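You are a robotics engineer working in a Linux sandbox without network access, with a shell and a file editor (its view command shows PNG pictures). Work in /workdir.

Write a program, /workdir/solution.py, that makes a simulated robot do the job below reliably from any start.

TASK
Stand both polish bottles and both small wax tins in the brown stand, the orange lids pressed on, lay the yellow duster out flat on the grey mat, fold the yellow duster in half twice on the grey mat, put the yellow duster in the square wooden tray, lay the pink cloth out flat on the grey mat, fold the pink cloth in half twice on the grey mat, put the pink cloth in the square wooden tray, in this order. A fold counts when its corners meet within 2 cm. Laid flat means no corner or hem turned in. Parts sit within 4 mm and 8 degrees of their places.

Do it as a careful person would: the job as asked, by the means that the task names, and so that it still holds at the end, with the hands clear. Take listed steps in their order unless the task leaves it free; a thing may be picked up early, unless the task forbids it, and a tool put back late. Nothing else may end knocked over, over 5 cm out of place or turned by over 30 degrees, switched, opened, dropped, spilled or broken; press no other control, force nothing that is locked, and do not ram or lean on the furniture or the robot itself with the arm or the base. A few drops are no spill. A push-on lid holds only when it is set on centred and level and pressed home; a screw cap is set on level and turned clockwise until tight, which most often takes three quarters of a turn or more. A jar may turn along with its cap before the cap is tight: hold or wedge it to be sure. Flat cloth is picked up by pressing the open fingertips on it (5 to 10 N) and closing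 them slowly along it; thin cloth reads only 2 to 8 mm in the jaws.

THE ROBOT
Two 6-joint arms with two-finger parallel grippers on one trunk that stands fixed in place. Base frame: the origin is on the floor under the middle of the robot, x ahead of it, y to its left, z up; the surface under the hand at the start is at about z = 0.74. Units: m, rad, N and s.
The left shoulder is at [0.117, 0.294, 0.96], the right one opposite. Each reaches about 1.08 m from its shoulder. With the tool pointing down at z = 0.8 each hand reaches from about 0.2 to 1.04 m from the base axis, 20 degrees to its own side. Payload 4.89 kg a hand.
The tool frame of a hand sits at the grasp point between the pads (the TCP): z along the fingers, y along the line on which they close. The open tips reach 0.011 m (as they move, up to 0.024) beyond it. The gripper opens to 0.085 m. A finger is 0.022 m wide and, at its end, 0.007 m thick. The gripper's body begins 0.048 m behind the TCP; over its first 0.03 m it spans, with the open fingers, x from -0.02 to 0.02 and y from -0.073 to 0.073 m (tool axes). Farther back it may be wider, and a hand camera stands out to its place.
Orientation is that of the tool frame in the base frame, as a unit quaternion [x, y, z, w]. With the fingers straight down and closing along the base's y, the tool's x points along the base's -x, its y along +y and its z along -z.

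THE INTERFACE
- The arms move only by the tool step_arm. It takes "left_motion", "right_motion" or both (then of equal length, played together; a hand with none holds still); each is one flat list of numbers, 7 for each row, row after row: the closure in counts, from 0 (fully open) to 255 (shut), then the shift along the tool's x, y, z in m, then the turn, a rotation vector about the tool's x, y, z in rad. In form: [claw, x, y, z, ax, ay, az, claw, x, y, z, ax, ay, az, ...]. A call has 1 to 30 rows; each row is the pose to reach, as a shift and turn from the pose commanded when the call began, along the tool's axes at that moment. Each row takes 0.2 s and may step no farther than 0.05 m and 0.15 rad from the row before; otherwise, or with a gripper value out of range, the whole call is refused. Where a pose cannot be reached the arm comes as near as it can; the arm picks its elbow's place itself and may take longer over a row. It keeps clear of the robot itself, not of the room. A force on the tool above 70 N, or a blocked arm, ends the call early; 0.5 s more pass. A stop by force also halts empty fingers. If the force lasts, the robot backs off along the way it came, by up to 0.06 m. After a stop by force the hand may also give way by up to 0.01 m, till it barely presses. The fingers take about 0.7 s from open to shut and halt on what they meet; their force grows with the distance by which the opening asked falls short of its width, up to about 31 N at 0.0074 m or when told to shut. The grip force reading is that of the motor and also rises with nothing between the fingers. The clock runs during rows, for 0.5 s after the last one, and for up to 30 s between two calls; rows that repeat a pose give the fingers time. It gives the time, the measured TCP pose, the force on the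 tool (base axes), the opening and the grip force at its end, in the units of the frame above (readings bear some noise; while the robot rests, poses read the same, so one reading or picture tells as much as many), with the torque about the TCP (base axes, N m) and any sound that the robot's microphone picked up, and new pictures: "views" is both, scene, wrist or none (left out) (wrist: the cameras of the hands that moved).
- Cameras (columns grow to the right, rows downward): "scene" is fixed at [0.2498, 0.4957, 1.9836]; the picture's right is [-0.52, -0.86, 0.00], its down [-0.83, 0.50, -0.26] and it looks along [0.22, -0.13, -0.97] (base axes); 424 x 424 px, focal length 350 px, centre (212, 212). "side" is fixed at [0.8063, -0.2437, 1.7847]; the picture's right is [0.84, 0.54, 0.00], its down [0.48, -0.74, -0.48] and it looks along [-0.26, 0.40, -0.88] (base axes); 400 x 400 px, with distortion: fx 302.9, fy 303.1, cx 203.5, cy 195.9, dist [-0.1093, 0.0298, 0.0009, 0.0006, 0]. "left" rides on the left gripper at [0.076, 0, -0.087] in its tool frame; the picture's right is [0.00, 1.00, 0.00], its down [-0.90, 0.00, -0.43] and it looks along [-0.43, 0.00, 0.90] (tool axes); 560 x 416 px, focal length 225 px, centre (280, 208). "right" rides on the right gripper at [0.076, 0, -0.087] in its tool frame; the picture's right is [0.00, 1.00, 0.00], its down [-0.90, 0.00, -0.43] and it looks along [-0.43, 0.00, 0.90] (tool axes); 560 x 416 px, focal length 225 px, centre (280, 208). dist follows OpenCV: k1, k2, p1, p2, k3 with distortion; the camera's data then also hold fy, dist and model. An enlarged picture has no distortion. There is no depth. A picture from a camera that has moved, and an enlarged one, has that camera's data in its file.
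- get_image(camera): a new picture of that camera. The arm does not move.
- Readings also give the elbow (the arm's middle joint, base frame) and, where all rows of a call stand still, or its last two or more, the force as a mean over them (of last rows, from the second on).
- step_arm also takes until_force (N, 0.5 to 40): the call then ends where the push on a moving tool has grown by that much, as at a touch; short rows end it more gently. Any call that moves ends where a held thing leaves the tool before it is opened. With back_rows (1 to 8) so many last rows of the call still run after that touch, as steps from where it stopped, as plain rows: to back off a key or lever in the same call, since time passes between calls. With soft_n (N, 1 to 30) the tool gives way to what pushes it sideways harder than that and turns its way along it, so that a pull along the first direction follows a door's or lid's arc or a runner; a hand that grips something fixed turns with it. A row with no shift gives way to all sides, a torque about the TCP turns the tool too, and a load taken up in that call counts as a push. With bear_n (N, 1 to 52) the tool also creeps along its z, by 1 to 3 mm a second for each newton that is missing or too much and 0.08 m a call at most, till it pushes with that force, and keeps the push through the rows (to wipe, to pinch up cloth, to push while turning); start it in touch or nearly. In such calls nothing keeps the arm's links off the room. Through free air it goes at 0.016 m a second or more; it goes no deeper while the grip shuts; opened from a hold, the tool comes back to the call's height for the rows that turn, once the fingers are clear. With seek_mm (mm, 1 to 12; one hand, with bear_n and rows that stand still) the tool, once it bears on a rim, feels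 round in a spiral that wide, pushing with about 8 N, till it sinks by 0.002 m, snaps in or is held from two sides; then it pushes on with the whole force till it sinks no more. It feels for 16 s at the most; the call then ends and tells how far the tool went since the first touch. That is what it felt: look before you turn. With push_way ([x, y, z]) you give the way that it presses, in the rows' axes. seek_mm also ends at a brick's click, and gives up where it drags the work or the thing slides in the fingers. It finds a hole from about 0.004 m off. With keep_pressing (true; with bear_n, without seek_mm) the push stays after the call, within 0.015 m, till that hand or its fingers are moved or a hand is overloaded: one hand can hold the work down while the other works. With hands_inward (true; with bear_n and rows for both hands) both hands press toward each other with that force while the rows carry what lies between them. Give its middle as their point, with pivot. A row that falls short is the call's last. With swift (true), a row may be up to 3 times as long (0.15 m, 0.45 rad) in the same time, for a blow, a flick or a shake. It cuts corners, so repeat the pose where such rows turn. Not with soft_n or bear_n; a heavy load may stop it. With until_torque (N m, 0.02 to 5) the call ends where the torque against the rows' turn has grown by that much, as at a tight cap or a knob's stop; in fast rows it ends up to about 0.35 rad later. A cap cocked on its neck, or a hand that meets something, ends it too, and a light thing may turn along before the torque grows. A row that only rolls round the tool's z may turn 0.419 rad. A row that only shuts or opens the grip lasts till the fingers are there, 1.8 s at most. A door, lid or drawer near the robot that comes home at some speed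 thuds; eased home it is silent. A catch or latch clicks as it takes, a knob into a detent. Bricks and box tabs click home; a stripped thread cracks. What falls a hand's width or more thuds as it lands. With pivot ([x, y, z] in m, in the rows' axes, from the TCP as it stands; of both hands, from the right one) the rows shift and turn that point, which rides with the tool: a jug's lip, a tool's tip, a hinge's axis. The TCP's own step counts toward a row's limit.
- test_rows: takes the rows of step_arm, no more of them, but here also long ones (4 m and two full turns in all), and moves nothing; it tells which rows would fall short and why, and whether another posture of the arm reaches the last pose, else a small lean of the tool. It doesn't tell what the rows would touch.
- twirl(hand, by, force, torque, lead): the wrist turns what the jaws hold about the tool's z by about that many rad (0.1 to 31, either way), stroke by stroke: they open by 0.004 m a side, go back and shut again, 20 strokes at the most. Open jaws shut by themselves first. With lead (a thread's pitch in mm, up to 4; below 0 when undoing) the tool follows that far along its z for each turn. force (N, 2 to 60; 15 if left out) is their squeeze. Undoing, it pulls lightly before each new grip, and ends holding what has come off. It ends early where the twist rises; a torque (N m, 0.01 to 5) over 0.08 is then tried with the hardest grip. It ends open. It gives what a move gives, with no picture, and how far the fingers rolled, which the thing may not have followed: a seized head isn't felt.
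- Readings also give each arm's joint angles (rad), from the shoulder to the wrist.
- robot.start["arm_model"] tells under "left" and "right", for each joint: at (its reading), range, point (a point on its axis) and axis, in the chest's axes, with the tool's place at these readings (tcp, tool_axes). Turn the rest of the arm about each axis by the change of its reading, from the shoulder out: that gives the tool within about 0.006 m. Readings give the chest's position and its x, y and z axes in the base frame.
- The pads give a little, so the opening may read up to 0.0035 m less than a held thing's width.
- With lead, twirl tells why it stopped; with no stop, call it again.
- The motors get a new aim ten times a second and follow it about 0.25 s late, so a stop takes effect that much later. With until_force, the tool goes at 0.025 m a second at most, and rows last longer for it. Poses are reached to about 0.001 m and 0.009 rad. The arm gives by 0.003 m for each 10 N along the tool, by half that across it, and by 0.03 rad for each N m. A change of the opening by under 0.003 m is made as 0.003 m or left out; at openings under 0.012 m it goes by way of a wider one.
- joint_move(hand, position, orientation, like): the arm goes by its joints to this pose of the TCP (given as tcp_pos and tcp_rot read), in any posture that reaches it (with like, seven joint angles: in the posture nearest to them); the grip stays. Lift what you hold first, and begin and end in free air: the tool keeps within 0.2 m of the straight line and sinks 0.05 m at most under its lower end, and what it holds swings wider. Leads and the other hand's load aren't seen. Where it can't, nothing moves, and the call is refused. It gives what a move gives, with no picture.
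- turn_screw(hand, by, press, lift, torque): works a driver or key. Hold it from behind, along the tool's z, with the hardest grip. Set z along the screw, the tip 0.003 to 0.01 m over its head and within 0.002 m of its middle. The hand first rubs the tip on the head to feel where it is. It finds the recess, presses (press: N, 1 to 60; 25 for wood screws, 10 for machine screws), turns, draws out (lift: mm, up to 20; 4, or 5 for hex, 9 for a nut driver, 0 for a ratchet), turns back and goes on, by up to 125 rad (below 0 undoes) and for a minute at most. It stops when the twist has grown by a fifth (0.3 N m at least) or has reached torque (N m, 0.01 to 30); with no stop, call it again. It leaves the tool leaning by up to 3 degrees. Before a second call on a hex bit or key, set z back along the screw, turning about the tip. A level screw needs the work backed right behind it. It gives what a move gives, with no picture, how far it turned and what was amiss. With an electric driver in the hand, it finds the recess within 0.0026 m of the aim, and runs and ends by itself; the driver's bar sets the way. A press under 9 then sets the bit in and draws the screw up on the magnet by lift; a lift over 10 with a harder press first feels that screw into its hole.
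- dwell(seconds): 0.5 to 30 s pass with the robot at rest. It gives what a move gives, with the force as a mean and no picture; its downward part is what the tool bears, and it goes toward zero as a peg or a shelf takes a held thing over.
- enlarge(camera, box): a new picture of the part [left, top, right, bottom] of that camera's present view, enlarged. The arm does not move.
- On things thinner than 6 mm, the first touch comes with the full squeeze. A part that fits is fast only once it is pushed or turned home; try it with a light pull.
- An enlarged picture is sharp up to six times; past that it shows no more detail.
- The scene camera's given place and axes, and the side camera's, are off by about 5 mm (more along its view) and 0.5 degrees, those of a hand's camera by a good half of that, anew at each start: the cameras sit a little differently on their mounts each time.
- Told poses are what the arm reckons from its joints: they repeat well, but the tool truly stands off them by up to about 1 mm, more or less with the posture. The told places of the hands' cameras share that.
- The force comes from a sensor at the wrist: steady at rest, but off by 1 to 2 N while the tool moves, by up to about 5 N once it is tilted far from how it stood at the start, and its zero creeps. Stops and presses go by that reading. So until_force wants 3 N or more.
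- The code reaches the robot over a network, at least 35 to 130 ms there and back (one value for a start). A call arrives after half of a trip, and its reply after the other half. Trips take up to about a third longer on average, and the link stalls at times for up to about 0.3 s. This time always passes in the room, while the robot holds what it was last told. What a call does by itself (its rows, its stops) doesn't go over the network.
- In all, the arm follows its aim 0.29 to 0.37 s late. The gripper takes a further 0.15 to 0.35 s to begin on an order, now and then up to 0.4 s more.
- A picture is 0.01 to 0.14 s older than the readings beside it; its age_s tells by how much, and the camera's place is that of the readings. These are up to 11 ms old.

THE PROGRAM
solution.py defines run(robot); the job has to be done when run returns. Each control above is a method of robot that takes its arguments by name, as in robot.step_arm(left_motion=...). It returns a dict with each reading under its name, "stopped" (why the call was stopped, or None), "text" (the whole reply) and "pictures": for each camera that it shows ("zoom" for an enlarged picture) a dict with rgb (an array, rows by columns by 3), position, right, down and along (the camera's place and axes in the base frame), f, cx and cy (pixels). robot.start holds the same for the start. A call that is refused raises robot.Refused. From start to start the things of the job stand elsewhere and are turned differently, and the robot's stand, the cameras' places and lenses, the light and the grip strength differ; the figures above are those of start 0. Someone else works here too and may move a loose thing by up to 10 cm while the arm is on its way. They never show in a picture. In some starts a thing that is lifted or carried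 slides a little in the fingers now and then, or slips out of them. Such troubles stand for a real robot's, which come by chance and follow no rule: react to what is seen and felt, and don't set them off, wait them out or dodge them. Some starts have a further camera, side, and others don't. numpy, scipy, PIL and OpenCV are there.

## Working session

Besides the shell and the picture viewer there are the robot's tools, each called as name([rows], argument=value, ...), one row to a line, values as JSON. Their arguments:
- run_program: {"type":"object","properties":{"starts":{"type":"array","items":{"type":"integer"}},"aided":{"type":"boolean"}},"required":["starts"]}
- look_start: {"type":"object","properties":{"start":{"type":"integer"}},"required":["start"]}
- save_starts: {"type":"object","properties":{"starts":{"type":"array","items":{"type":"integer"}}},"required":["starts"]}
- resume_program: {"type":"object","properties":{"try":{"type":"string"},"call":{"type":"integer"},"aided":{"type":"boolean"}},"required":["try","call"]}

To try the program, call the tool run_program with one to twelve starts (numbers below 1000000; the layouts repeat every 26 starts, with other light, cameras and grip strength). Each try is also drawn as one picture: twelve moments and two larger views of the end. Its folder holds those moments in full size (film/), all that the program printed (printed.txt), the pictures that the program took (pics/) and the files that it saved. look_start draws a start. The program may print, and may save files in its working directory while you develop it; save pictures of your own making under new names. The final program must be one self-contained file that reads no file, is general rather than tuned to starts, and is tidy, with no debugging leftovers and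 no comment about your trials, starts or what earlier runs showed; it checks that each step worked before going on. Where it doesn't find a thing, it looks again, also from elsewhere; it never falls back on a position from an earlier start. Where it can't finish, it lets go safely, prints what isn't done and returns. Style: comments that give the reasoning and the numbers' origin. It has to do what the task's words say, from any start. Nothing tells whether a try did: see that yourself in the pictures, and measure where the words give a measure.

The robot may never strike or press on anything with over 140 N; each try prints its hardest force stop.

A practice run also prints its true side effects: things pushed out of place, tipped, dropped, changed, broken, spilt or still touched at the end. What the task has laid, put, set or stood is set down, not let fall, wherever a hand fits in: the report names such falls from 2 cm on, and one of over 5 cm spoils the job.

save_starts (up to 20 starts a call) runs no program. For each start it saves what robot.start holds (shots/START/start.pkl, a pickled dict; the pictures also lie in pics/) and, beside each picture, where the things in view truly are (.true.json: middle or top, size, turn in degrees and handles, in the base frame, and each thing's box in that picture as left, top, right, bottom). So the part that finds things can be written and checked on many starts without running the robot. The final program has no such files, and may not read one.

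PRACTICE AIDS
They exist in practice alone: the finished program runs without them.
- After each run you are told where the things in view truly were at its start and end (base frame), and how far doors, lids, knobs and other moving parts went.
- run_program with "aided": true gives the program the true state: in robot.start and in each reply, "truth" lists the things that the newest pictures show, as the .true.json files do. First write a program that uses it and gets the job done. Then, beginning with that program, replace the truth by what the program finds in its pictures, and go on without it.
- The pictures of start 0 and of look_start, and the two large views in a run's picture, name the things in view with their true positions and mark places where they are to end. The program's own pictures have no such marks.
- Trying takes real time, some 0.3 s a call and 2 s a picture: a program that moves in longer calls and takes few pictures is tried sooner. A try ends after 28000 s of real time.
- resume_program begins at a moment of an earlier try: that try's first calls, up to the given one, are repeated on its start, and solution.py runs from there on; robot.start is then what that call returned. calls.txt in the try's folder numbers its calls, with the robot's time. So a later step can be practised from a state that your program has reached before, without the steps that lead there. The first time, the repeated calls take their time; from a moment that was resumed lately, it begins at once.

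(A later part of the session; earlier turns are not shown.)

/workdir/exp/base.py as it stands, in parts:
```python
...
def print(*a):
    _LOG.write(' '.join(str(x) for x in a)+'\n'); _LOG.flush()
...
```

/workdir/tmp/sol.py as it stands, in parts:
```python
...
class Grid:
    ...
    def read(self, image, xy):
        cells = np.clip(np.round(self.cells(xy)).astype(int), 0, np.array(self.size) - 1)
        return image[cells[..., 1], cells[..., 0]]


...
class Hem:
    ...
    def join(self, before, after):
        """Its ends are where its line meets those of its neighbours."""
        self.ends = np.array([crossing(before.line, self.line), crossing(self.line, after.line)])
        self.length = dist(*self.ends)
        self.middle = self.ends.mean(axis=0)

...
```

run_program(starts=[119,120,121,122,123,124,125,126,127,129,131,136], aided=true)

```text
start 119: the program ran to its end; ended at 1525 s after 850 calls; force stops 0; side effects: none; picture: runs/053_start119/film.png
truly, at the start (base frame, m): small wax tin middle [0.627, -0.332, 0.758], turned -140.0 degrees; polish bottle middle [0.612, -0.535, 0.783], turned 10.0 degrees; small wax tin middle [0.748, -0.373, 0.758], turned 172.0 degrees; polish bottle middle [0.72, -0.529, 0.783], turned -81.0 degrees; orange tin lid middle [0.639, -0.413, 0.747], turned 3.0 degrees; orange tin lid middle [0.754, -0.296, 0.747], turned -106.0 degrees; yellow duster middle [0.731, 0.398, 0.757], its own corners [[0.69, 0.288, 0.746], [0.754, 0.362, 0.741], [0.714, 0.449, 0.783], [0.719, 0.296, 0.749]], 21% lying open; grey mat top [0.855, 0.005, 0.742], turned -90.0 degrees; cloth tray top [1.032, -0.416, 0.747], turned -94.0 degrees; pink cloth middle [0.978, 0.391, 0.762], its own corners [[0.926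, 0.473, 0.745], [0.94, 0.432, 0.742], [1.027, 0.249, 0.763], [0.902, 0.423, 0.746]], 27% lying open; brown polish stand middle [0.84, -0.406, 0.755], turned -90.0 degrees
truly, at the end (base frame, m): small wax tin middle [0.841, -0.314, 0.772], turned -143.0 degrees; polish bottle middle [0.84, -0.447, 0.797], turned 23.0 degrees; small wax tin middle [0.84, -0.383, 0.772], turned -137.0 degrees; polish bottle middle [0.84, -0.506, 0.797], turned -68.0 degrees; orange tin lid middle [0.841, -0.314, 0.786], turned 3.0 degrees; orange tin lid middle [0.84, -0.383, 0.786], turned -43.0 degrees; yellow duster middle [0.772, 0.01, 0.748], its own corners [[0.734, -0.14, 0.744], [0.773, 0.09, 0.743], [0.733, 0.104, 0.743], [0.709, -0.14, 0.743]], 46% lying open; grey mat top [0.855, 0.005, 0.742], turned -90.0 degrees; cloth tray top [1.032, -0.416, 0.747], turned -94.0 degrees; pink cloth middle [0.978, 0.391, 0.762], its own corners [[0.926, 0.473, 0.745], [0.94, 0.432, 0.742], [1.027, 0.249, 0.763], [0.902, 0.423, 0.746]], 27% lying open; brown polish stand middle [0.84, -0.406, 0.755], turned -90.0 degrees; square wooden tray middle [1.032, -0.416, 0.757], turned -94.0 degrees
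Not done: the yellow duster is not laid flat

start 120: the program ran to its end; ended at 1421 s after 779 calls; force stops 0; side effects: none; picture: runs/053_start120/film.png
truly, at the start (base frame, m): small wax tin middle [0.465, 0.072, 0.758], turned -7.0 degrees; polish bottle middle [0.32, -0.052, 0.783], turned -21.0 degrees; small wax tin middle [0.442, 0.153, 0.758], turned -106.0 degrees; polish bottle middle [0.292, 0.168, 0.783], turned 30.0 degrees; orange tin lid middle [0.359, 0.11, 0.747], turned 178.0 degrees; orange tin lid middle [0.35, 0.032, 0.747], turned 5.0 degrees; yellow duster middle [0.442, 0.894, 0.759], its own corners [[0.413, 0.779, 0.745], [0.468, 0.863, 0.741], [0.551, 0.999, 0.743], [0.409, 0.819, 0.769]], 24% lying open; grey mat top [0.555, 0.455, 0.742], turned -90.0 degrees; cloth tray top [0.727, 0.042, 0.747], turned -97.0 degrees; pink cloth middle [0.682, 0.872, 0.764], its own corners [[0.665, 0.98, 0.741], [0.681, 0.884, 0.741], [0.653, 0.828, 0.779], [0.639, 0.919, 0.741]], 24% lying open; brown polish stand middle [0.54, 0.044, 0.755], turned -90.0 degrees; square wooden tray middle [0.727, 0.042, 0.757], turned -97.0 degrees
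truly, at the end (base frame, m): small wax tin middle [0.541, 0.067, 0.772], turned 90.0 degrees; polish bottle middle [0.54, -0.056, 0.797], turned -21.0 degrees; small wax tin middle [0.54, 0.135, 0.772], turned -130.0 degrees; polish bottle middle [0.541, 0.002, 0.797], turned 30.0 degrees; orange tin lid middle [0.541, 0.067, 0.786], turned -167.0 degrees; orange tin lid middle [0.54, 0.135, 0.787], turned 9.0 degrees; yellow duster middle [0.546, 0.361, 0.745], its own corners [[0.69, 0.514, 0.757], [0.685, 0.239, 0.767], [0.395, 0.212, 0.751], [0.413, 0.491, 0.764]], 93% lying open; grey mat top [0.555, 0.455, 0.742], turned -90.0 degrees; cloth tray top [0.727, 0.042, 0.747], turned -97.0 degrees; pink cloth middle [0.682, 0.872, 0.764], its own corners [[0.665, 0.98, 0.741], [0.681, 0.884, 0.741], [0.653, 0.828, 0.779], [0.639, 0.919, 0.741]], 24% lying open; brown polish stand middle [0.54, 0.044, 0.755], turned -90.0 degrees; square wooden tray middle [0.727, 0.042, 0.757], turned -97.0 degrees; orange t-shirt middle [0.505, -0.294, 0.752], its own corners (two of the hem, then the upper outer ends) [[0.311, -0.291, 0.745], [0.307, -0.304, 0.765], [0.459, -0.376, 0.759], [0.454, -0.214, 0.759]], the middle of its top edge [0.615, -0.308, 0.759], 37% lying open
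Not done: the yellow duster is not laid flat

start 121: the program ran to its end; ended at 915 s after 513 calls; force stops 0; side effects: none; picture: runs/053_start121/film.png
truly, at the start (base frame, m): small wax tin middle [0.336, -0.024, 0.758], turned 67.0 degrees; polish bottle middle [0.46, -0.114, 0.783], turned -152.0 degrees; small wax tin middle [0.417, 0.031, 0.758], turned -79.0 degrees; polish bottle middle [0.336, 0.137, 0.783], turned -97.0 degrees; orange tin lid middle [0.327, -0.121, 0.747], turned 15.0 degrees; orange tin lid middle [0.407, 0.104, 0.747], turned -86.0 degrees; yellow duster middle [0.437, 0.854, 0.761], its own corners [[0.439, 0.748, 0.745], [0.457, 0.821, 0.741], [0.453, 0.963, 0.771], [0.411, 0.777, 0.745]], 19% lying open; grey mat top [0.555, 0.405, 0.742], turned -90.0 degrees; cloth tray top [0.745, -0.001, 0.747], turned -92.0 degrees; pink cloth middle [0.648, 0.85, 0.758], its own corners [[0.642, 0.959, 0.741], [0.658, 0.872, 0.741], [0.603, 0.804, 0.768], [0.582, 0.927, 0.743]], 28% lying open; brown polish stand middle [0.54, -0.006, 0.755], turned -90.0 degrees; square wooden tray middle [0.745, -0.001, 0.757], turned -92.0 degrees
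truly, at the end (base frame, m): small wax tin middle [0.541, 0.086, 0.772], turned 66.0 degrees; polish bottle middle [0.54, -0.106, 0.797], turned -153.0 degrees; small wax tin middle [0.541, 0.016, 0.772], turned -79.0 degrees; polish bottle middle [0.54, -0.047, 0.797], turned -99.0 degrees; orange tin lid middle [0.541, 0.086, 0.786], turned 12.0 degrees; orange tin lid middle [0.541, 0.016, 0.786], turned -86.0 degrees; yellow duster middle [0.749, 0.039, 0.751], its own corners [[0.818, -0.036, 0.748], [0.817, -0.04, 0.748], [0.829, -0.016, 0.749], [0.807, -0.029, 0.754]], 26% lying open; grey mat top [0.555, 0.405, 0.742], turned -90.0 degrees; cloth tray top [0.745, -0.001, 0.747], turned -92.0 degrees; pink cloth middle [0.743, 0.023, 0.763], its own corners [[0.812, -0.047, 0.749], [0.802, -0.043, 0.748], [0.801, -0.033, 0.754], [0.8, -0.037, 0.778]], 25% lying open; square wooden tray middle [0.745, -0.001, 0.757], turned -92.0 degrees; brown polish stand middle [0.54, -0.006, 0.755], turned -90.0 degrees

start 122: the program ran to its end; ended at 1115 s after 648 calls; force stops 0; side effects: none; picture: runs/053_start122/film.png
truly, at the start (base frame, m): small wax tin middle [0.496, -0.166, 0.758], turned 7.0 degrees; polish bottle middle [0.589, -0.111, 0.783], turned -119.0 degrees; small wax tin middle [0.612, 0.012, 0.758], turned -80.0 degrees; polish bottle middle [0.545, 0.015, 0.783], turned 46.0 degrees; orange tin lid middle [0.591, 0.088, 0.748], turned 171.0 degrees; orange tin lid middle [0.466, -0.049, 0.747], turned 78.0 degrees; yellow duster middle [0.565, 0.773, 0.762], its own corners [[0.572, 0.663, 0.749], [0.6, 0.751, 0.741], [0.549, 0.862, 0.777], [0.548, 0.691, 0.759]], 18% lying open; grey mat top [0.705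, 0.355, 0.742], turned -90.0 degrees; cloth tray top [0.886, -0.06, 0.747], turned -95.0 degrees; pink cloth middle [0.769, 0.784, 0.757], its own corners [[0.785, 0.863, 0.741], [0.773, 0.782, 0.741], [0.705, 0.761, 0.777], [0.73, 0.875, 0.744]], 28% lying open; brown polish stand middle [0.69, -0.056, 0.755], turned -90.0 degrees; square wooden tray middle [0.886, -0.06, 0.757], turned -95.0 degrees
truly, at the end (base frame, m): small wax tin middle [0.691, -0.034, 0.772], turned 9.0 degrees; polish bottle middle [0.69, -0.156, 0.797], turned -121.0 degrees; small wax tin middle [0.691, 0.036, 0.772], turned -85.0 degrees; polish bottle middle [0.691, -0.097, 0.797], turned 101.0 degrees; orange tin lid middle [0.691, 0.036, 0.786], turned 169.0 degrees; orange tin lid middle [0.691, -0.034, 0.787], turned 77.0 degrees; yellow duster middle [0.898, -0.029, 0.751], its own corners [[0.975, -0.108, 0.748], [0.974, -0.086, 0.75], [0.97, -0.09, 0.757], [0.944, -0.069, 0.748]], 27% lying open; grey mat top [0.705, 0.355, 0.742], turned -90.0 degrees; cloth tray top [0.886, -0.06, 0.747], turned -95.0 degrees; pink cloth middle [0.887, -0.034, 0.76], its own corners [[0.958, -0.101, 0.762], [0.953, -0.099, 0.755], [0.957, -0.109, 0.755], [0.949, -0.113, 0.765]], 25% lying open; square wooden tray middle [0.886, -0.06, 0.757], turned -95.0 degrees; brown polish stand middle [0.69, -0.056, 0.755], turned -90.0 degrees

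start 123: the program ran to its end; ended at 1495 s after 861 calls; force stops 0; side effects: none; picture: runs/053_start123/film.png
truly, at the start (base frame, m): small wax tin middle [0.307, -0.107, 0.758], turned 38.0 degrees; polish bottle middle [0.353, -0.181, 0.783], turned 8.0 degrees; small wax tin middle [0.303, -0.025, 0.758], turned -10.0 degrees; polish bottle middle [0.387, -0.011, 0.783], turned -155.0 degrees; orange tin lid middle [0.255, 0.055, 0.747], turned -82.0 degrees; orange tin lid middle [0.355, 0.065, 0.747], turned -6.0 degrees; yellow duster middle [0.377, 0.779, 0.766], its own corners [[0.435, 0.68, 0.741], [0.424, 0.749, 0.741], [0.299, 0.865, 0.741], [0.407, 0.735, 0.772]], 17% lying open; grey mat top [0.505, 0.355, 0.742], turned -90.0 degrees; cloth tray top [0.687, -0.064, 0.747], turned -93.0 degrees; pink cloth middle [0.626, 0.806, 0.758], its own corners [[0.598, 0.891, 0.741], [0.597, 0.831, 0.741], [0.648, 0.65, 0.763], [0.551, 0.865, 0.742]], 30% lying open; brown polish stand middle [0.49, -0.056, 0.755], turned -90.0 degrees; square wooden tray middle [0.687, -0.064, 0.757], turned -93.0 degrees
truly, at the end (base frame, m): small wax tin middle [0.491, 0.036, 0.772], turned 38.0 degrees; polish bottle middle [0.49, -0.155, 0.797], turned 11.0 degrees; small wax tin middle [0.49, -0.033, 0.772], turned -9.0 degrees; polish bottle middle [0.49, -0.097, 0.797], turned -148.0 degrees; orange tin lid middle [0.491, 0.036, 0.786], turned -83.0 degrees; orange tin lid middle [0.49, -0.033, 0.786], turned -9.0 degrees; yellow duster middle [0.692, -0.035, 0.753], its own corners [[0.766, -0.108, 0.748], [0.736, -0.107, 0.75], [0.748, -0.108, 0.753], [0.754, -0.079, 0.748]], 26% lying open; grey mat top [0.505, 0.355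, 0.742], turned -90.0 degrees; cloth tray top [0.687, -0.064, 0.747], turned -93.0 degrees; pink cloth middle [0.55, 0.476, 0.758], its own corners [[0.537, 0.59, 0.743], [0.539, 0.584, 0.749], [0.569, 0.467, 0.773], [0.616, 0.477, 0.745]], 26% lying open; brown polish stand middle [0.49, -0.056, 0.755], turned -90.0 degrees; square wooden tray middle [0.687, -0.064, 0.757], turned -93.0 degrees; orange t-shirt middle [0.455, -0.394, 0.752], its own corners (two of the hem, then the upper outer ends) [[0.261, -0.391, 0.745], [0.257, -0.404, 0.765], [0.409, -0.476, 0.759], [0.404, -0.314, 0.759]], the middle of its top edge [0.565, -0.408, 0.759], 37% lying open
Not done: the pink cloth is not laid flat

start 124: the program ran to its end; ended at 1420 s after 841 calls; force stops 0; side effects: none; picture: runs/053_start124/film.png
truly, at the start (base frame, m): small wax tin middle [0.386, 0.063, 0.758], turned -71.0 degrees; polish bottle middle [0.421, -0.08, 0.783], turned 17.0 degrees; small wax tin middle [0.506, -0.063, 0.758], turned -96.0 degrees; polish bottle middle [0.348, -0.052, 0.783], turned -174.0 degrees; orange tin lid middle [0.408, 0.138, 0.747], turned 179.0 degrees; orange tin lid middle [0.509, 0.135, 0.747], turned -94.0 degrees; yellow duster middle [0.5, 0.921, 0.763], its own corners [[0.518, 0.807, 0.752], [0.538, 0.901, 0.741], [0.486, 1.033, 0.78], [0.503, 0.841, 0.765]], 19% lying open; grey mat top [0.605, 0.455, 0.742], turned -90.0 degrees; cloth tray top [0.79, 0.024, 0.747], turned -94.0 degrees; pink cloth middle [0.733, 0.833, 0.761], its own corners [[0.77, 0.926, 0.741], [0.73, 0.868, 0.745], [0.715, 0.799, 0.783], [0.711, 0.903, 0.752]], 24% lying open; brown polish stand middle [0.59, 0.044, 0.755], turned -90.0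 degrees; square wooden tray middle [0.79, 0.024, 0.757], turned -94.0 degrees; orange t-shirt middle [0.555, -0.294, 0.752], its own corners (two of the hem, then the upper outer ends) [[0.361, -0.291, 0.745], [0.357, -0.304, 0.765], [0.509, -0.376, 0.759], [0.504, -0.214, 0.759]], the middle of its top edge [0.665, -0.308, 0.759], 37% lying open
truly, at the end (base frame, m): small wax tin middle [0.59, 0.136, 0.772], turned -70.0 degrees; polish bottle middle [0.59, -0.056, 0.797], turned -13.0 degrees; small wax tin middle [0.591, 0.066, 0.772], turned -48.0 degrees; polish bottle middle [0.591, 0.003, 0.797], turned -177.0 degrees; orange tin lid middle [0.59, 0.137, 0.787], turned 177.0 degrees; orange tin lid middle [0.591, 0.066, 0.786], turned -20.0 degrees; yellow duster middle [0.797, 0.067, 0.752], its own corners [[0.878, 0.013, 0.765], [0.833, 0.015, 0.748], [0.855, -0.016, 0.748], [0.843, -0.001, 0.75]], 26% lying open; grey mat top [0.605, 0.455, 0.742], turned -90.0 degrees; cloth tray top [0.79, 0.024, 0.747], turned -94.0 degrees; pink cloth middle [0.785, 0.047, 0.762], its own corners [[0.858, -0.033, 0.75], [0.85, -0.031, 0.748], [0.855, -0.013, 0.753], [0.84, -0.021, 0.764]], 26% lying open; square wooden tray middle [0.79, 0.024, 0.757], turned -94.0 degrees; brown polish stand middle [0.59, 0.044, 0.755], turned -90.0 degrees
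Not done: the pink cloth is not in the tray

start 125: the program ran to its end; ended at 1435 s after 822 calls; force stops 0; side effects: none; picture: runs/053_start125/film.png
truly, at the start (base frame, m): small wax tin middle [0.286, 0.104, 0.758], turned 4.0 degrees; polish bottle middle [0.315, 0.027, 0.783], turned -38.0 degrees; small wax tin middle [0.447, -0.052, 0.758], turned -83.0 degrees; polish bottle middle [0.296, -0.061, 0.783], turned 93.0 degrees; orange tin lid middle [0.408, 0.035, 0.747], turned 171.0 degrees; orange tin lid middle [0.362, -0.12, 0.747], turned 161.0 degrees; yellow duster middle [0.411, 0.841, 0.76], its own corners [[0.445, 0.73, 0.746], [0.451, 0.824, 0.741], [0.364, 0.935, 0.786], [0.426, 0.755, 0.754]], 18% lying open; grey mat top [0.555, 0.405, 0.742], turned -90.0 degrees; cloth tray top [0.722, -0.017, 0.747], turned -90.0 degrees; pink cloth middle [0.622, 0.814, 0.761], its own corners [[0.63, 0.913, 0.741], [0.626, 0.822, 0.741], [0.583, 0.778, 0.783], [0.585, 0.889, 0.741]], 24% lying open; brown polish stand middle [0.54, -0.006, 0.755], turned -90.0 degrees; square wooden tray middle [0.722, -0.017, 0.757], turned -90.0 degrees
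truly, at the end (base frame, m): small wax tin middle [0.541, 0.085, 0.772], turned 7.0 degrees; polish bottle middle [0.541, -0.047, 0.797], turned -39.0 degrees; small wax tin middle [0.541, 0.017, 0.772], turned -34.0 degrees; polish bottle middle [0.541, -0.106, 0.797], turned 94.0 degrees; orange tin lid middle [0.541, 0.017, 0.786], turned 170.0 degrees; orange tin lid middle [0.541, 0.085, 0.786], turned 163.0 degrees; yellow duster middle [0.693, -0.019, 0.753], its own corners [[0.75, 0.066, 0.761], [0.764, 0.039, 0.748], [0.769, 0.05, 0.748], [0.777, 0.041, 0.756]], 27% lying open; grey mat top [0.555, 0.405, 0.742], turned -90.0 degrees; cloth tray top [0.722, -0.017, 0.747], turned -90.0 degrees; pink cloth middle [0.551, 0.263, 0.748], its own corners [[0.629, 0.322, 0.749], [0.626, 0.334, 0.743], [0.616, 0.337, 0.743], [0.616, 0.327, 0.759]], 25% lying open; brown polish stand middle [0.54, -0.006, 0.755], turned -90.0 degrees; square wooden tray middle [0.722, -0.017, 0.757], turned -90.0 degrees
Not done: the pink cloth is folded only once

start 126: the program ran to its end; ended at 1450 s after 779 calls; force stops 0; side effects: none; picture: runs/053_start126/film.png
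truly, at the start (base frame, m): small wax tin middle [0.549, -0.046, 0.758], turned -96.0 degrees; polish bottle middle [0.463, -0.022, 0.783], turned -21.0 degrees; small wax tin middle [0.55, 0.115, 0.758], turned -72.0 degrees; polish bottle middle [0.555, 0.024, 0.783], turned 70.0 degrees; orange tin lid middle [0.418, 0.174, 0.747], turned 130.0 degrees; orange tin lid middle [0.46, 0.072, 0.747], turned 43.0 degrees; yellow duster middle [0.529, 0.923, 0.762], its own corners [[0.479, 0.818, 0.742], [0.55, 0.887, 0.741], [0.522, 1.02, 0.749], [0.538, 0.876, 0.756]], 16% lying open; grey mat top [0.655, 0.455, 0.742], turned -90.0 degrees; cloth tray top [0.831, 0.046, 0.747], turned -96.0 degrees; pink cloth middle [0.776, 0.85, 0.761], its own corners [[0.798, 0.932, 0.741], [0.776, 0.861, 0.741], [0.705, 0.823, 0.781], [0.727, 0.914, 0.745]], 26% lying open; brown polish stand middle [0.64, 0.044, 0.755], turned -90.0 degrees; square wooden tray middle [0.831, 0.046, 0.757], turned -96.0 degrees; orange t-shirt middle [0.605, -0.294, 0.752], its own corners (two of the hem, then the upper outer ends) [[0.411, -0.291, 0.745], [0.407, -0.304, 0.765], [0.559, -0.376, 0.759], [0.554, -0.214, 0.759]], the middle of its top edge [0.715, -0.308, 0.759], 37% lying open
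truly, at the end (base frame, m): small wax tin middle [0.641, 0.136, 0.772], turned -42.0 degrees; polish bottle middle [0.641, 0.003, 0.797], turned -18.0 degrees; small wax tin middle [0.641, 0.066, 0.772], turned -18.0 degrees; polish bottle middle [0.641, -0.056, 0.797], turned 73.0 degrees; orange tin lid middle [0.641, 0.136, 0.787], turned 132.0 degrees; orange tin lid middle [0.641, 0.066, 0.786], turned 28.0 degrees; yellow duster middle [0.836, 0.083, 0.752], its own corners [[0.902, 0.007, 0.757], [0.903, 0.019, 0.748], [0.898, 0.003, 0.749], [0.892, 0.011, 0.766]], 26% lying open; grey mat top [0.655, 0.455, 0.742], turned -90.0 degrees; cloth tray top [0.831, 0.046, 0.747], turned -96.0 degrees; pink cloth middle [0.55, 0.409, 0.745], its own corners [[0.662, 0.496, 0.745], [0.408, 0.479, 0.743], [0.403, 0.259, 0.743], [0.694, 0.26, 0.743]], 83% lying open; brown polish stand middle [0.64, 0.044, 0.755], turned -90.0 degrees; square wooden tray middle [0.831, 0.046, 0.757], turned -96.0 degrees; orange t-shirt middle [0.605, -0.294, 0.752], its own corners (two of the hem, then the upper outer ends) [[0.411, -0.291, 0.745], [0.407, -0.304, 0.765], [0.559, -0.376, 0.759], [0.554, -0.214, 0.759]], the middle of its top edge [0.715, -0.308, 0.759], 37% lying open
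Not done: the pink cloth is not laid flat

start 127: the program ran to its end; ended at 1403 s after 798 calls; force stops 0; side effects: none; picture: runs/053_start127/film.png
truly, at the start (base frame, m): small wax tin middle [0.543, -0.519, 0.758], turned -15.0 degrees; polish bottle middle [0.432, -0.474, 0.783], turned -84.0 degrees; small wax tin middle [0.519, -0.347, 0.758], turned 102.0 degrees; polish bottle middle [0.611, -0.454, 0.783], turned 12.0 degrees; orange tin lid middle [0.436, -0.389, 0.747], turned -170.0 degrees; orange tin lid middle [0.481, -0.258, 0.747], turned -164.0 degrees; yellow duster middle [0.558, 0.522, 0.758], its own corners [[0.612, 0.409, 0.748], [0.603, 0.505, 0.741], [0.487, 0.594, 0.763], [0.57, 0.444, 0.753]], 18% lying open; grey mat top [0.705, 0.055, 0.742], turned -90.0 degrees; cloth tray top [0.9, -0.344, 0.747], turned -91.0 degrees; pink cloth middle [0.799, 0.434, 0.761], its own corners [[0.854, 0.52, 0.741], [0.811, 0.45, 0.741], [0.776, 0.403, 0.782], [0.764, 0.533, 0.742]], 28% lying open; brown polish stand middle [0.69, -0.356, 0.755], turned -90.0 degrees
truly, at the end (base frame, m): small wax tin middle [0.691, -0.265, 0.772], turned 0.0 degrees; polish bottle middle [0.69, -0.398, 0.797], turned -68.0 degrees; small wax tin middle [0.692, -0.334, 0.772], turned 102.0 degrees; polish bottle middle [0.691, -0.456, 0.797], turned 16.0 degrees; orange tin lid middle [0.692, -0.265, 0.787], turned -168.0 degrees; orange tin lid middle [0.692, -0.334, 0.786], turned -165.0 degrees; yellow duster middle [0.595, 0.066, 0.75], its own corners [[0.742, 0.202, 0.743], [0.568, 0.05, 0.743], [0.447, -0.063, 0.759], [0.722, -0.029, 0.746]], 61% lying open; grey mat top [0.705, 0.055, 0.742], turned -90.0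 degrees; cloth tray top [0.9, -0.344, 0.747], turned -91.0 degrees; pink cloth middle [0.799, 0.434, 0.761], its own corners [[0.854, 0.52, 0.741], [0.811, 0.45, 0.741], [0.776, 0.403, 0.782], [0.764, 0.533, 0.742]], 28% lying open; brown polish stand middle [0.69, -0.356, 0.755], turned -90.0 degrees
Not done: the yellow duster is not laid flat

start 129: the program ran to its end; ended at 1541 s after 851 calls; force stops 0; side effects: none; picture: runs/053_start129/film.png
truly, at the start (base frame, m): small wax tin middle [0.407, -0.03, 0.758], turned 117.0 degrees; polish bottle middle [0.274, 0.14, 0.783], turned -175.0 degrees; small wax tin middle [0.46, 0.05, 0.758], turned -85.0 degrees; polish bottle middle [0.328, 0.042, 0.783], turned -156.0 degrees; orange tin lid middle [0.375, 0.14, 0.747], turned 134.0 degrees; orange tin lid middle [0.419, 0.218, 0.747], turned -179.0 degrees; yellow duster middle [0.43, 0.943, 0.76], its own corners [[0.436, 0.82, 0.746], [0.467, 0.914, 0.741], [0.379, 1.034, 0.767], [0.447, 0.871, 0.761]], 18% lying open; grey mat top [0.555, 0.505, 0.742], turned -90.0 degrees; cloth tray top [0.743, 0.077, 0.747], turned -88.0 degrees; pink cloth middle [0.628, 0.926, 0.762], its own corners [[0.648, 1.025, 0.741], [0.622, 0.954, 0.741], [0.56, 0.892, 0.771], [0.623, 1.007, 0.743]], 25% lying open; brown polish stand middle [0.54, 0.094, 0.755], turned -90.0 degrees; square wooden tray middle [0.743, 0.077, 0.757], turned -88.0 degrees; orange t-shirt middle [0.505, -0.244, 0.752], its own corners (two of the hem, then the upper outer ends) [[0.311, -0.241, 0.745], [0.307, -0.254, 0.765], [0.459, -0.326, 0.759], [0.454, -0.164, 0.759]], the middle of its top edge [0.615, -0.258, 0.759], 37% lying open
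truly, at the end (base frame, m): small wax tin middle [0.541, 0.189, 0.772], turned 116.0 degrees; polish bottle middle [0.538, 0.056, 0.797], turned -176.0 degrees; small wax tin middle [0.539, 0.118, 0.772], turned -10.0 degrees; polish bottle middle [0.537, -0.002, 0.797], turned -158.0 degrees; orange tin lid middle [0.541, 0.189, 0.786], turned 134.0 degrees; orange tin lid middle [0.539, 0.118, 0.786], turned 173.0 degrees; yellow duster middle [0.528, 0.486, 0.744], its own corners [[0.675, 0.331, 0.743], [0.658, 0.593, 0.743], [0.38, 0.641, 0.743], [0.384, 0.362, 0.743]], 98% lying open; grey mat top [0.555, 0.505, 0.742], turned -90.0 degrees; cloth tray top [0.743, 0.077, 0.747], turned -88.0 degrees; pink cloth middle [0.628, 0.926, 0.762], its own corners [[0.648, 1.025, 0.741], [0.622, 0.954, 0.741], [0.56, 0.892, 0.771], [0.623, 1.007, 0.743]], 25% lying open; brown polish stand middle [0.538, 0.097, 0.755], turned -91.0 degrees
Not done: the yellow duster is not laid flat

start 131: the program ran to its end; ended at 1377 s after 739 calls; force stops 0; side effects: none; picture: runs/053_start131/film.png
truly, at the start (base frame, m): small wax tin middle [0.49, -0.154, 0.758], turned -113.0 degrees; polish bottle middle [0.591, -0.221, 0.783], turned 154.0 degrees; small wax tin middle [0.478, -0.073, 0.758], turned -165.0 degrees; polish bottle middle [0.575, -0.33, 0.783], turned -5.0 degrees; orange tin lid middle [0.567, -0.112, 0.747], turned -169.0 degrees; orange tin lid middle [0.643, -0.133, 0.747], turned -80.0 degrees; yellow duster middle [0.531, 0.687, 0.758], its own corners [[0.51, 0.57, 0.741], [0.57, 0.651, 0.741], [0.497, 0.799, 0.749], [0.545, 0.599, 0.75]], 20% lying open; grey mat top [0.755, 0.205, 0.742], turned -90.0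 degrees; cloth tray top [0.936, -0.217, 0.747], turned -91.0 degrees; pink cloth middle [0.806, 0.578, 0.761], its own corners [[0.834, 0.679, 0.741], [0.806, 0.602, 0.741], [0.798, 0.528, 0.781], [0.788, 0.659, 0.742]], 24% lying open; brown polish stand middle [0.74, -0.206, 0.755], turned -90.0 degrees
truly, at the end (base frame, m): small wax tin middle [0.741, -0.183, 0.772], turned -114.0 degrees; polish bottle middle [0.741, -0.248, 0.797], turned 156.0 degrees; small wax tin middle [0.742, -0.115, 0.772], turned -164.0 degrees; polish bottle middle [0.741, -0.306, 0.797], turned -8.0 degrees; orange tin lid middle [0.742, -0.115, 0.787], turned -171.0 degrees; orange tin lid middle [0.741, -0.183, 0.786], turned -15.0 degrees; yellow duster middle [0.943, -0.188, 0.751], its own corners [[0.868, -0.27, 0.751], [0.875, -0.268, 0.748], [0.869, -0.25, 0.748], [0.901, -0.256, 0.752]], 27% lying open; grey mat top [0.755, 0.205, 0.742], turned -90.0 degrees; cloth tray top [0.936, -0.217, 0.747], turned -91.0 degrees; pink cloth middle [0.932, -0.193, 0.762], its own corners [[0.842, -0.233, 0.749], [0.863, -0.256, 0.752], [0.854, -0.261, 0.752], [0.86, -0.266, 0.758]], 27% lying open; square wooden tray middle [0.936, -0.217, 0.757], turned -91.0 degrees; brown polish stand middle [0.74, -0.206, 0.755], turned -90.0 degrees
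Not done: the pink cloth is not in the tray

start 136: the program ran to its end; ended at 1219 s after 682 calls; force stops 0; side effects: none; picture: runs/053_start136/film.png
truly, at the start (base frame, m): small wax tin middle [0.603, 0.023, 0.758], turned 48.0 degrees; polish bottle middle [0.512, -0.097, 0.783], turned -117.0 degrees; small wax tin middle [0.588, -0.115, 0.758], turned 89.0 degrees; polish bottle middle [0.476, -0.011, 0.783], turned -2.0 degrees; orange tin lid middle [0.44, 0.086, 0.747], turned 97.0 degrees; orange tin lid middle [0.549, 0.114, 0.747], turned 114.0 degrees; yellow duster middle [0.593, 0.851, 0.765], its own corners [[0.639, 0.738, 0.752], [0.639, 0.828, 0.741], [0.526, 0.92, 0.741], [0.595, 0.764, 0.772]], 16% lying open; grey mat top [0.705, 0.405, 0.742], turned -90.0 degrees; cloth tray top [0.894, -0.032, 0.747], turned -89.0 degrees; pink cloth middle [0.801, 0.846, 0.761], its own corners [[0.807, 0.952, 0.741], [0.797, 0.85, 0.741], [0.762, 0.797, 0.784], [0.736, 0.91, 0.745]], 26% lying open; brown polish stand middle [0.69, -0.006, 0.755], turned -90.0 degrees
truly, at the end (base frame, m): small wax tin middle [0.691, 0.017, 0.772], turned 110.0 degrees; polish bottle middle [0.69, -0.105, 0.797], turned -134.0 degrees; small wax tin middle [0.691, 0.086, 0.772], turned 101.0 degrees; polish bottle middle [0.69, -0.047, 0.797], turned 0.0 degrees; orange tin lid middle [0.692, 0.087, 0.787], turned 96.0 degrees; orange tin lid middle [0.691, 0.017, 0.786], turned 116.0 degrees; yellow duster middle [0.878, -0.044, 0.758], its own corners [[0.921, 0.033, 0.748], [0.897, 0.039, 0.749], [0.9, -0.079, 0.748], [0.879, -0.059, 0.748]], 26% lying open; grey mat top [0.705, 0.405, 0.742], turned -90.0 degrees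; cloth tray top [0.894, -0.032, 0.747], turned -89.0 degrees; pink cloth middle [0.868, -0.027, 0.769], its own corners [[0.912, 0.063, 0.761], [0.915, 0.024, 0.749], [0.934, 0.053, 0.748], [0.929, 0.042, 0.761]], 26% lying open; square wooden tray middle [0.894, -0.032, 0.757], turned -89.0 degrees; brown polish stand middle [0.69, -0.006, 0.755], turned -90.0 degrees
```

```bash
cd /workdir; python3 tmp/ls.py 053 | cut -c1-700
```

```text
053_start119 parts 260/327 
   yellow  1:.21 O 2:.33 P 3:.60 P !a_pinch_caught_too_little 4:.60 P 5:.84 PW 6:.91 DRAG 7:.94 IRON IRON IRON IRON 8:.92 IRON 9:.92 PW !a_pinch_caught_too_little 10:.94 IRON 11:.94 Pf 12:.98 DRAG 13:.99 FOLD1t 14:E1=16/294 FOLD2t 15:E2=68 UNFOLD O 16:.22 NUDGE 17:.24 Pf 18:.50 NUDGE 19:.56 Pf 20:.73 Pf 21:.99 DRAG 22:.99 IRON 23:.98 IRON 24:.98 PW 25:.99 DRAG 26:.98 IRON 27:.98 NUDGE 28:.99 FOLD1t 29:E1=12/293 FOLD2t 30:E1=110/149 UNFOLD O 31:.44 NUDGE !he_yellow_duster_is_not_laid_flat end 1525/3321
053_start120 parts 252/345 
   yellow  1:.24 O !a_pinch_caught_too_little 2:.25 O 3:.45 P 4:.98 FOLD1t 5:E1=17/302 FOLD2t 6:E1=64/157 UNFOLD O 7:.38 PW 8:.37 O 9:.50 P 10:.97 DRAG 11:1.00 DRAG 12:.97 IRON 13:.97 FOLD1t 14:E1=13/300 FOLD2t 15:E1=16/185 UNFOLD O 16:.42 PW 17:.39 O 18:.39 P 19:.88 DRAG 20:.91 DRAG 21:.92 IRON IRON 22:.92 NUDGE 23:.95 DRAG 24:.95 IRON 25:.95 Pf 26:.94 DRAG 27:.93 DRAG 28:.94 DRAG 29:.94 DRAG !he_yellow_duster_is_not_laid_flat end 1421/3327
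053_start121 parts 257/352 
   yellow  1:.19 O 2:.30 P 3:.62 P 4:.95 DRAG 5:.98 FOLD1t 6:E1=9/296 FOLD2t 7:E2=18 STOW0 8:E2=26 DONE 
   pink  1:.28 O 2:.57 P 3:.69 PW 4:.99 FOLD1t 5:E1=20/293 FOLD2t 6:E2=24 STOW0 7:E2=33 DONE end 915/2243
053_start122 !row_5_(right_hand):_the_held_ !the_tin_has_been_moved parts 336/470 
   yellow  1:.18 O 2:.29 O 3:.40 P 4:.81 DRAG 5:.96 DRAG 6:.96 IRON 7:.96 DRAG 8:.96 DRAG 9:.97 FOLD1t 10:E1=23/295 FOLD2t 11:E2=33 STOW0 12:E2=50 DONE 
   pink  1:.28 O 2:.29 P 3:.75 DRAG 4:.96 IRON 5:.97 NUDGE 6:.98 FOLD1t 7:E1=22/299 FOLD2t 8:E2=18 STOW0 9:E2=18 DONE end 1115/2629
053_start123 parts 248/322 
   yellow  1:.17 O 2:.31 NUDGE 3:.32 P 4:.33 O 5:.45 P 6:.99 DRAG 7:.99 DRAG 8:.98 IRON 9:.98 IRON 10:.98 FOLD1t 11:E1=33/298 FOLD2t 12:E2=36 STOW0 13:E2=33 DONE 
   pink  1:.30 O 2:.51 P 3:.97 DRAG 4:.98 IRON 5:.99 PW 6:1.00 FOLD1t 7:E1=17/291 FOLD2t 8:E1=86/222 UNFOLD O 9:.54 P 10:.59 PW 11:.97 DRAG 12:.98 DRAG 13:.98 IRON 14:.98 Pf 15:.97 DRAG 16:.98 IRON 17:.98 FOLD1t 18:E1=23/296 FOLD2t 19:E2=89 UNFOLD O !he_pink_cloth_is_not_laid_flat end 1495/3412
053_start124 parts 251/342 
   yellow  1:.19 O !a_pinch_caught_too_little 2:.20 O 3:.40 P !a_pinch_caught_too_little 4:.41 P 5:.68 PW 6:.98 DRAG 7:.97 DRAG 8:.97 IRON 9:.97 PW 10:.98 DRAG 11:.98 DRAG 12:.99 IRON 13:.98 IRON 14:.98 Pf 15:.96 DRAG 16:.95 DRAG 17:.95 DRAG 18:.94 IRON IRON IRON IRON 19:.96 FOLD1t 20:E1=26/287 FOLD2t 21:E2=26 STOW0 !a_pinch_caught_too_little 22:.28 STOW0 23:E2=48 DONE 
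   pink  1:.24 O 2:.26 PW 3:.43 P 4:.94 DRAG 5:.98 FOLD1t 6:E1=17/293 FOLD2t 7:E2=23 STOW0 !a_pinch_caught_too_little 8:.27 STOW0 !he_pink_cloth_is_not_in_the_tray end 1420/3425
053_start125 parts 254/341 
   yellow  1:.18 O 2:.27 NUDGE 3:.27 P 4:.90 DRAG 5:.97 IRON 6:.97 PW 7:.98 FOLD1t 8:E1=13/303 FOLD2t 9:E1=97/123 UNFOLD O 10:.38 P 11:.57 PW 12:.97 DRAG 13:.99 FOLD1t 14:E1=10/298 FOLD2t 15:E2=23 STOW0 !a_pinch_caught_too_little 16:.27 STOW0 !a_pinch_caught_too_little 17:.27 STOW0 18:E2=37 DONE 
   pink  1:.24 O !a_pinch_caught_too_little 2:.27 O 3:.41 P 4:.83 DRAG 5:.84 DRAG 6:.84 IRON IRON IRON IRON IRON 7:.88 IRON IRON IRON 8:.99 NUDGE 9:1.00 FOLD1t 10:E1=16/293 FOLD2t !he_pink_cloth_is_folded_only_once end 1435/3492
053_start126 !the_lid_is_not_where_it_was parts 277/354 
   yellow  1:.16 O 2:.41 P !a_pinch_caught_too_little 3:.42 P 4:.44 Pf !a_pinch_caught_too_little 5:.45 Pf 6:.94 DRAG 7:.98 IRON 8:.99 NUDGE 9:.99 FOLD1t 10:E1=21/298 FOLD2t 11:E2=20 STOW0 12:E2=23 DONE 
   pink  1:.26 O 2:.25 NUDGE 3:.29 PW 4:.48 Pf 5:.79 DRAG 6:.90 DRAG 7:.98 NUDGE 8:.99 NUDGE PW 9:.99 FOLD1t 10:E1=11/295 FOLD2t 11:E2=73 UNFOLD O 12:.29 P 13:.45 Pf 14:.86 DRAG 15:.87 IRON IRON IRON IRON !he_pink_cloth_is_not_laid_flat end 1450/3328
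053_start127 parts 263/351 
   yellow  1:.18 O !a_pinch_caught_too_little 2:.18 O 3:.29 P 4:.63 PW 5:.97 DRAG 6:.97 IRON 7:.97 FOLD1t 8:E1=25/294 FOLD2t 9:E2=34 STOW0 !a_pinch_caught_too_little 10:.27 UNFOLD O 11:.45 P 12:.37 P 13:.41 P 14:.97 DRAG 15:.98 DRAG 16:1.00 IRON 17:.99 IRON 18:.99 P 19:.98 DRAG 20:.98 DRAG 21:.97 IRON IRON 22:.97 PWf 23:.99 DRAG 24:.98 DRAG 25:.99 IRON IRON 26:.99 FOLD1t 27:E1=32/301 FOLD2t 28:E2=52 UNFOLD O 29:.42 Pf !he_yellow_duster_is_not_laid_flat end 1403/3326
053_start129 parts 495/726 
   yellow  1:.18 O 2:.25 O 3:.30 P 4:.57 Pf 5:.95 DRAG 6:.95 DRAG 7:.96 IRON 8:.98 FOLD1t 9:E1=12/297 FOLD2t 10:E2=67 UNFOLD O !a_pinch_caught_too_little 11:.29 NUDGE 12:.29 O !a_pinch_caught_too_little 13:.29 O 14:.42 NUDGE 15:.42 Pf 16:.39 NUDGE 17:.40 O 18:.41 NUDGE 19:.43 P 20:.90 DRAG 21:.93 DRAG 22:.93 DRAG 23:.93 IRON IRON IRON 24:.93 P 25:.93 DRAG 26:.97 DRAG 27:.98 DRAG 28:.98 IRON IRON !he_yellow_duster_is_not_laid_flat end 1541/3359
053_start131 parts 266/333 
   yellow  1:.20 O 2:.37 P 3:.70 PW 4:.99 FOLD1t 5:E1=12/301 FOLD2t 6:E2=28 STOW0 7:E2=36 DONE 
   pink  1:.24 O 2:.23 P !a_pinch_caught_too_little 3:.23 O 4:.44 P !a_pinch_caught_too_little 5:.43 P 6:.75 P 7:.97 FOLD1t 8:E1=17/295 FOLD2t 9:E2=62 UNFOLD O 10:.23 NUDGE 11:.25 O 12:.21 P 13:.78 PW 14:.97 FOLD1t 15:E1=9/294 FOLD2t 16:E2=21 STOW0 !he_pink_cloth_is_not_in_the_tray end 1377/3376
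053_start136 !the_tin_has_been_moved parts 273/345 
   yellow  1:.16 O 2:.30 O 3:.35 NUDGE 4:.37 P 5:.67 Pf 6:.94 DRAG 7:.93 IRON IRON 8:.96 DRAG 9:.96 DRAG 10:.96 IRON 11:.96 NUDGE 12:.97 FOLD1t 13:E1=16/294 FOLD2t 14:E2=16 STOW0 15:E1=30/112 DONE 
   pink  1:.26 O 2:.54 P 3:.62 Pf 4:.99 DRAG 5:.98 IRON 6:.98 FOLD1t 7:E1=17/304 FOLD2t 8:E2=27 STOW0 9:E2=41 DONE end 1219/2736
```

```bash
cd /workdir && cat > tmp/g1.py <<'EOF'
import sys,glob,re,ast,numpy as np
tag=sys.argv[2]
for d in sorted(glob.glob('runs/%s_*'%sys.argv[1])):
    L=open(d+'/log.txt').read().replace('array','').split('\n'); last=None
    for i,l in enumerate(L):
        if l.startswith('scan'): last=l
        if l.startswith(tag):
            j=next((k for k in range(i+1,len(L)) if L[k].startswith('scan')),None)
            if j is None: continue
            seg=L[i:j]
            e=lambda s: re.search(r'e1 (\d+) e2 (\d+)',s).groups()
            shut=next((s for s in seg if s.startswith('  shut')),''); lif=next((s for s in seg if s.startswith('  lifted')),''); laid=next((s for s in seg if s.startswith('  laid')),'')
            g=lambda s,k: [round(x[k]*1000,1) if k is not None else round(x*1000,1) for x in ast.literal_eval(s[s.index('['):])] if s else None
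            w=last.split()
            o=[d[-3:],w[1]+w[2],'E',e(last)[0 if tag!='STOW' else 1],'->','/'.join(e(L[j])),'shut',g(shut,2),'lift',g(lif,0),'laid',g(laid,None), ' '.join(l.split()[1:3])]
            if len(sys.argv)>3:
                for t in sys.argv[3:]:
                    s=next((s for s in seg if s.startswith('    @ '+t)),None)
                    if s: o+=[t,s[s.index('['):].replace(' ','').replace('],[',' ')]
            print(*o)
EOF
python3 tmp/g1.py 053 FOLD2 up; echo; python3 tmp/g1.py 053 STOW pressed up
```

```text
119 y14 E 16 -> 37/68 shut [7.9, 2.4] lift [3.5, 2.4] laid [3.3, 2.0] tip 1.1 up [[-19,57,-134 34,70,-101 3,71,-127 -1,43,-157]]
119 y29 E 12 -> 110/149 shut [3.3, 3.5] lift [2.4, 3.5] laid [2.4, 3.3] tip 1.1 up [[31,-28,-156 -23,-24,-154 -37,-56,-129 48,-55,-89]]
120 y5 E 17 -> 64/157 shut [2.3, 2.1] lift [2.3, 2.1] laid [2.3, 2.1] tip 0.9 up [[71,74,-187 -28,58,-187 -5,-60,-126 14,-55,-123]]
120 y14 E 13 -> 16/185 shut [3.6, 2.1] lift [2.9, 2.1] laid [2.3, 2.1] tip 0.9 up [[43,73,-188 -19,95,-189 -1,-57,-127 8,-61,-117]]
121 y6 E 9 -> 10/18 shut [3.2, 3.6] lift [3.2, 3.6] laid [3.2, 3.2] tip 0.9 up [[2,-68,-134 12,-64,-131 25,-70,-123 -12,-67,-122]]
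121 p5 E 20 -> 16/24 shut [4.1, 3.2] lift [3.6, 2.7] laid [3.6, 2.7] tip 0.9 up [[-7,-64,-134 18,-62,-127 32,-58,-125 -11,-33,-119]]
122 y10 E 23 -> 16/33 shut [3.2, 3.6] lift [2.7, 3.2] laid [2.7, 2.7] tip 1.1 up [[-2,-69,-136 -10,-69,-116 -18,-62,-122 25,-62,-117]]
122 p7 E 22 -> 14/18 shut [3.6, 4.0] lift [3.2, 4.0] laid [2.7, 3.6] tip 1.1 up [[-6,-58,-133 45,-60,-110 11,-68,-134 3,-69,-132]]
123 y11 E 33 -> 33/36 shut [3.6, 3.6] lift [3.2, 3.2] laid [2.9, 3.2] tip 0.6 up [[24,-57,-134 12,-42,-125 6,-60,-127 45,-53,-107]]
123 p7 E 17 -> 86/222 shut [2.3, 2.3] lift [2.3, 2.0] laid [2.3, 2.0] tip 0.6 up [[7,-65,-132 -11,-60,-130 2,125,-190 12,67,-188]]
123 p18 E 23 -> 27/89 shut [2.3, 2.9] lift [2.3, 2.9] laid [2.3, 2.3] tip 0.6 up [[-9,-52,-131 21,-47,-121 17,19,-178 -1,17,-169]]
124 y20 E 26 -> 21/26 shut [4.7, 3.6] lift [4.7, 3.6] laid [4.4, 3.1] tip 0.9 up [[-10,-57,-125 37,-46,-119 17,-57,-132 17,-50,-121]]
124 p6 E 17 -> 16/23 shut [4.4, 2.9] lift [4.4, 2.3] laid [3.6, 2.3] tip 0.9 up [[-8,-73,-134 -2,-56,-133 23,-53,-119 -22,-52,-121]]
125 y8 E 13 -> 97/123 shut [3.2, 2.3] lift [2.9, 2.3] laid [2.9, 2.3] tip 0.9 up [[23,-40,-148 3,38,-176 -12,-54,-131 15,-43,-129]]
125 y14 E 10 -> 18/23 shut [5.2, 3.2] lift [4.0, 2.3] laid [3.6, 2.3] tip 0.9 up [[-28,-55,-129 15,-64,-123 7,-64,-135 -10,-60,-132]]
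126 y10 E 21 -> 12/20 shut [3.5, 3.5] lift [3.2, 3.5] laid [3.2, 3.2] tip 1.1 up [[-22,-60,-126 17,-61,-119 7,-62,-137 -10,-63,-131]]
126 p10 E 11 -> 16/73 shut [2.7, 2.7] lift [2.4, 2.7] laid [2.4, 2.4] tip 1.1 up [[-27,-58,-124 17,-52,-125 12,-13,-163 -3,-9,-161]]
127 y8 E 25 -> 28/34 shut [3.6, 3.6] lift [3.2, 3.6] laid [3.2, 3.2] tip 1.1 up [[19,58,-126 -21,48,-119 0,61,-134 8,64,-131]]
127 y27 E 32 -> 17/52 shut [2.4, 3.6] lift [2.4, 3.2] laid [2.4, 2.7] tip 1.1 up [[-5,-60,-126 26,-55,-114 19,-31,-153 8,-30,-146]]
129 y9 E 12 -> 49/67 shut [6.0, 2.9] lift [3.6, 2.9] laid [3.2, 2.9] tip 0.9 up [[-13,34,-151 17,18,-147 16,60,-124 -44,52,-109]]
131 y5 E 12 -> 23/28 shut [2.9, 3.8] lift [2.9, 3.5] laid [2.6, 3.2] tip 1.1 up [[5,56,-133 10,56,-131 14,52,-132 -1,47,-126]]
131 p8 E 17 -> 17/62 shut [4.8, 3.5] lift [3.8, 2.6] laid [3.5, 2.6] tip 1.1 up [[22,32,-155 -6,28,-140 -5,63,-125 7,52,-128]]
131 p15 E 9 -> 11/21 shut [3.8, 3.5] lift [3.8, 3.5] laid [3.5, 3.5] tip 1.1 up [[-7,65,-125 12,64,-124 6,68,-134 -1,65,-134]]
136 y13 E 16 -> 11/16 shut [4.0, 4.5] lift [4.0, 3.5] laid [3.5, 3.2] tip 1.1 up [[36,-67,-117 -16,-59,-125 -1,-64,-133 0,-52,-117]]
136 p7 E 17 -> 22/27 shut [3.5, 4.0] lift [3.2, 3.5] laid [3.2, 3.2] tip 1.1 up [[-31,-53,-124 21,-63,-110 8,-67,-133 -6,-58,-126]]

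121 y7 E 18 -> 26/26 shut [4.1] lift [3.6] laid [3.2] 0.028 [0.03 pressed [[-143,-69,3 -133,-69,2 -125,-71,2 -129,-71,11]] up [[9,-66,-137 18,-62,-133 45,-63,-122 -1,-54,-123]]
121 p6 E 24 -> 24/33 shut [5.3] lift [3.2] laid [3.2] 0.028 [0.03 pressed [[-143,-72,2 -138,-67,2 -127,-70,2 -126,-63,16]] up [[-2,-51,-142 5,-44,-139 31,-53,-136 -29,-42,-117]]
122 y11 E 33 -> 33/50 shut [4.4] lift [4.0] laid [4.0] 0.025 [0.08 pressed [[-143,-82,2 -113,-93,2 -120,-88,6 -128,-78,2]] up [[23,-76,-137 17,-79,-104 -5,-78,-106 46,-54,-132]]
122 p8 E 18 -> 13/18 shut [3.6] lift [3.6] laid [3.6] 0.028 [0.08 pressed [[-138,-74,9 -126,-78,3 -142,-77,3 -142,-72,9]] up [[-20,-68,-120 34,-64,-126 1,-73,-136 -13,-64,-138]]
123 y12 E 36 -> 30/33 shut [7.2] lift [3.6] laid [3.6] 0.028 [0.05 pressed [[-135,-77,3 -125,-53,6 -132,-76,6 -100,-67,3]] up [[12,-74,-134 -5,-57,-126 -19,-59,-119 27,-60,-118]]
124 y21 E 26 -> 34/43 shut [3.1] lift [2.3] laid None 0.025 [0.08 pressed [[-130,-76,23 -131,-69,3 -141,-68,7 -130,-55,7]]
124 y22 E 43 -> 39/48 shut [7.3] lift [3.1] laid [3.1] 0.027 [0.08 pressed [[-113,-92,15 -134,-69,3 -144,-68,7 -133,-55,7]] up [[0,-76,-112 24,-39,-146 13,-59,-138 6,-48,-127]]
124 p7 E 23 -> 14/26 shut [2.1] lift [2.1] laid None 0.025 [0.08 pressed [[-146,-68,4 -142,-63,3 -124,-65,4 -132,-59,17]]
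125 y15 E 23 -> 18/22 shut [2.3] lift [2.0] laid None 0.028 [-1. pressed [[-135,-73,16 -120,-81,3 -138,-78,3 -139,-71,10]]
125 y16 E 22 -> 16/22 shut [4.0] lift [2.3] laid None 0.03 [-1. pressed [[-134,-67,17 -125,-73,3 -143,-70,3 -143,-63,9]]
125 y17 E 22 -> 33/37 shut [4.0] lift [3.6] laid [3.6] 0.029 [-1. pressed [[-133,-69,18 -128,-74,3 -146,-70,3 -146,-63,9]] up [[-34,-47,-113 22,-55,-137 17,-64,-137 7,-58,-138]]
126 y11 E 20 -> 17/23 shut [6.7] lift [3.5] laid [3.5] 0.028 [0.1 pressed [[-133,-76,7 -126,-72,2 -136,-72,4 -142,-71,13]] up [[-31,-39,-131 5,-61,-136 -18,-50,-142 -31,-37,-138]]
127 y9 E 34 -> 38/50 shut [8.0] lift [2.0] laid None 0.025 [0. pressed [[-129,70,2 -124,55,25 -146,64,3 -144,72,3]]
131 y6 E 28 -> 34/36 shut [3.5] lift [2.9] laid [2.6] 0.028 [0.03 pressed [[-146,70,7 -141,71,3 -122,83,3 -133,64,9]] up [[-4,48,-154 3,48,-150 8,45,-142 -1,16,-128]]
136 y14 E 16 -> 30/112 shut [10.7] lift [10.7] laid [10.7] 0.028 [-1. pressed [[-130,-78,2 -126,-74,17 -135,-76,11 -124,-81,8]] up [[33,-46,-135 9,-59,-112 65,40,-195 88,23,-195]]
136 p8 E 27 -> 35/41 shut [6.5] lift [3.2] laid [2.7] 0.028 [-1. pressed [[-139,-61,19 -122,-66,2 -144,-64,2 -142,-52,14]] up [[-21,-73,-105 26,-49,-126 28,-64,-131 6,-66,-120]]
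```

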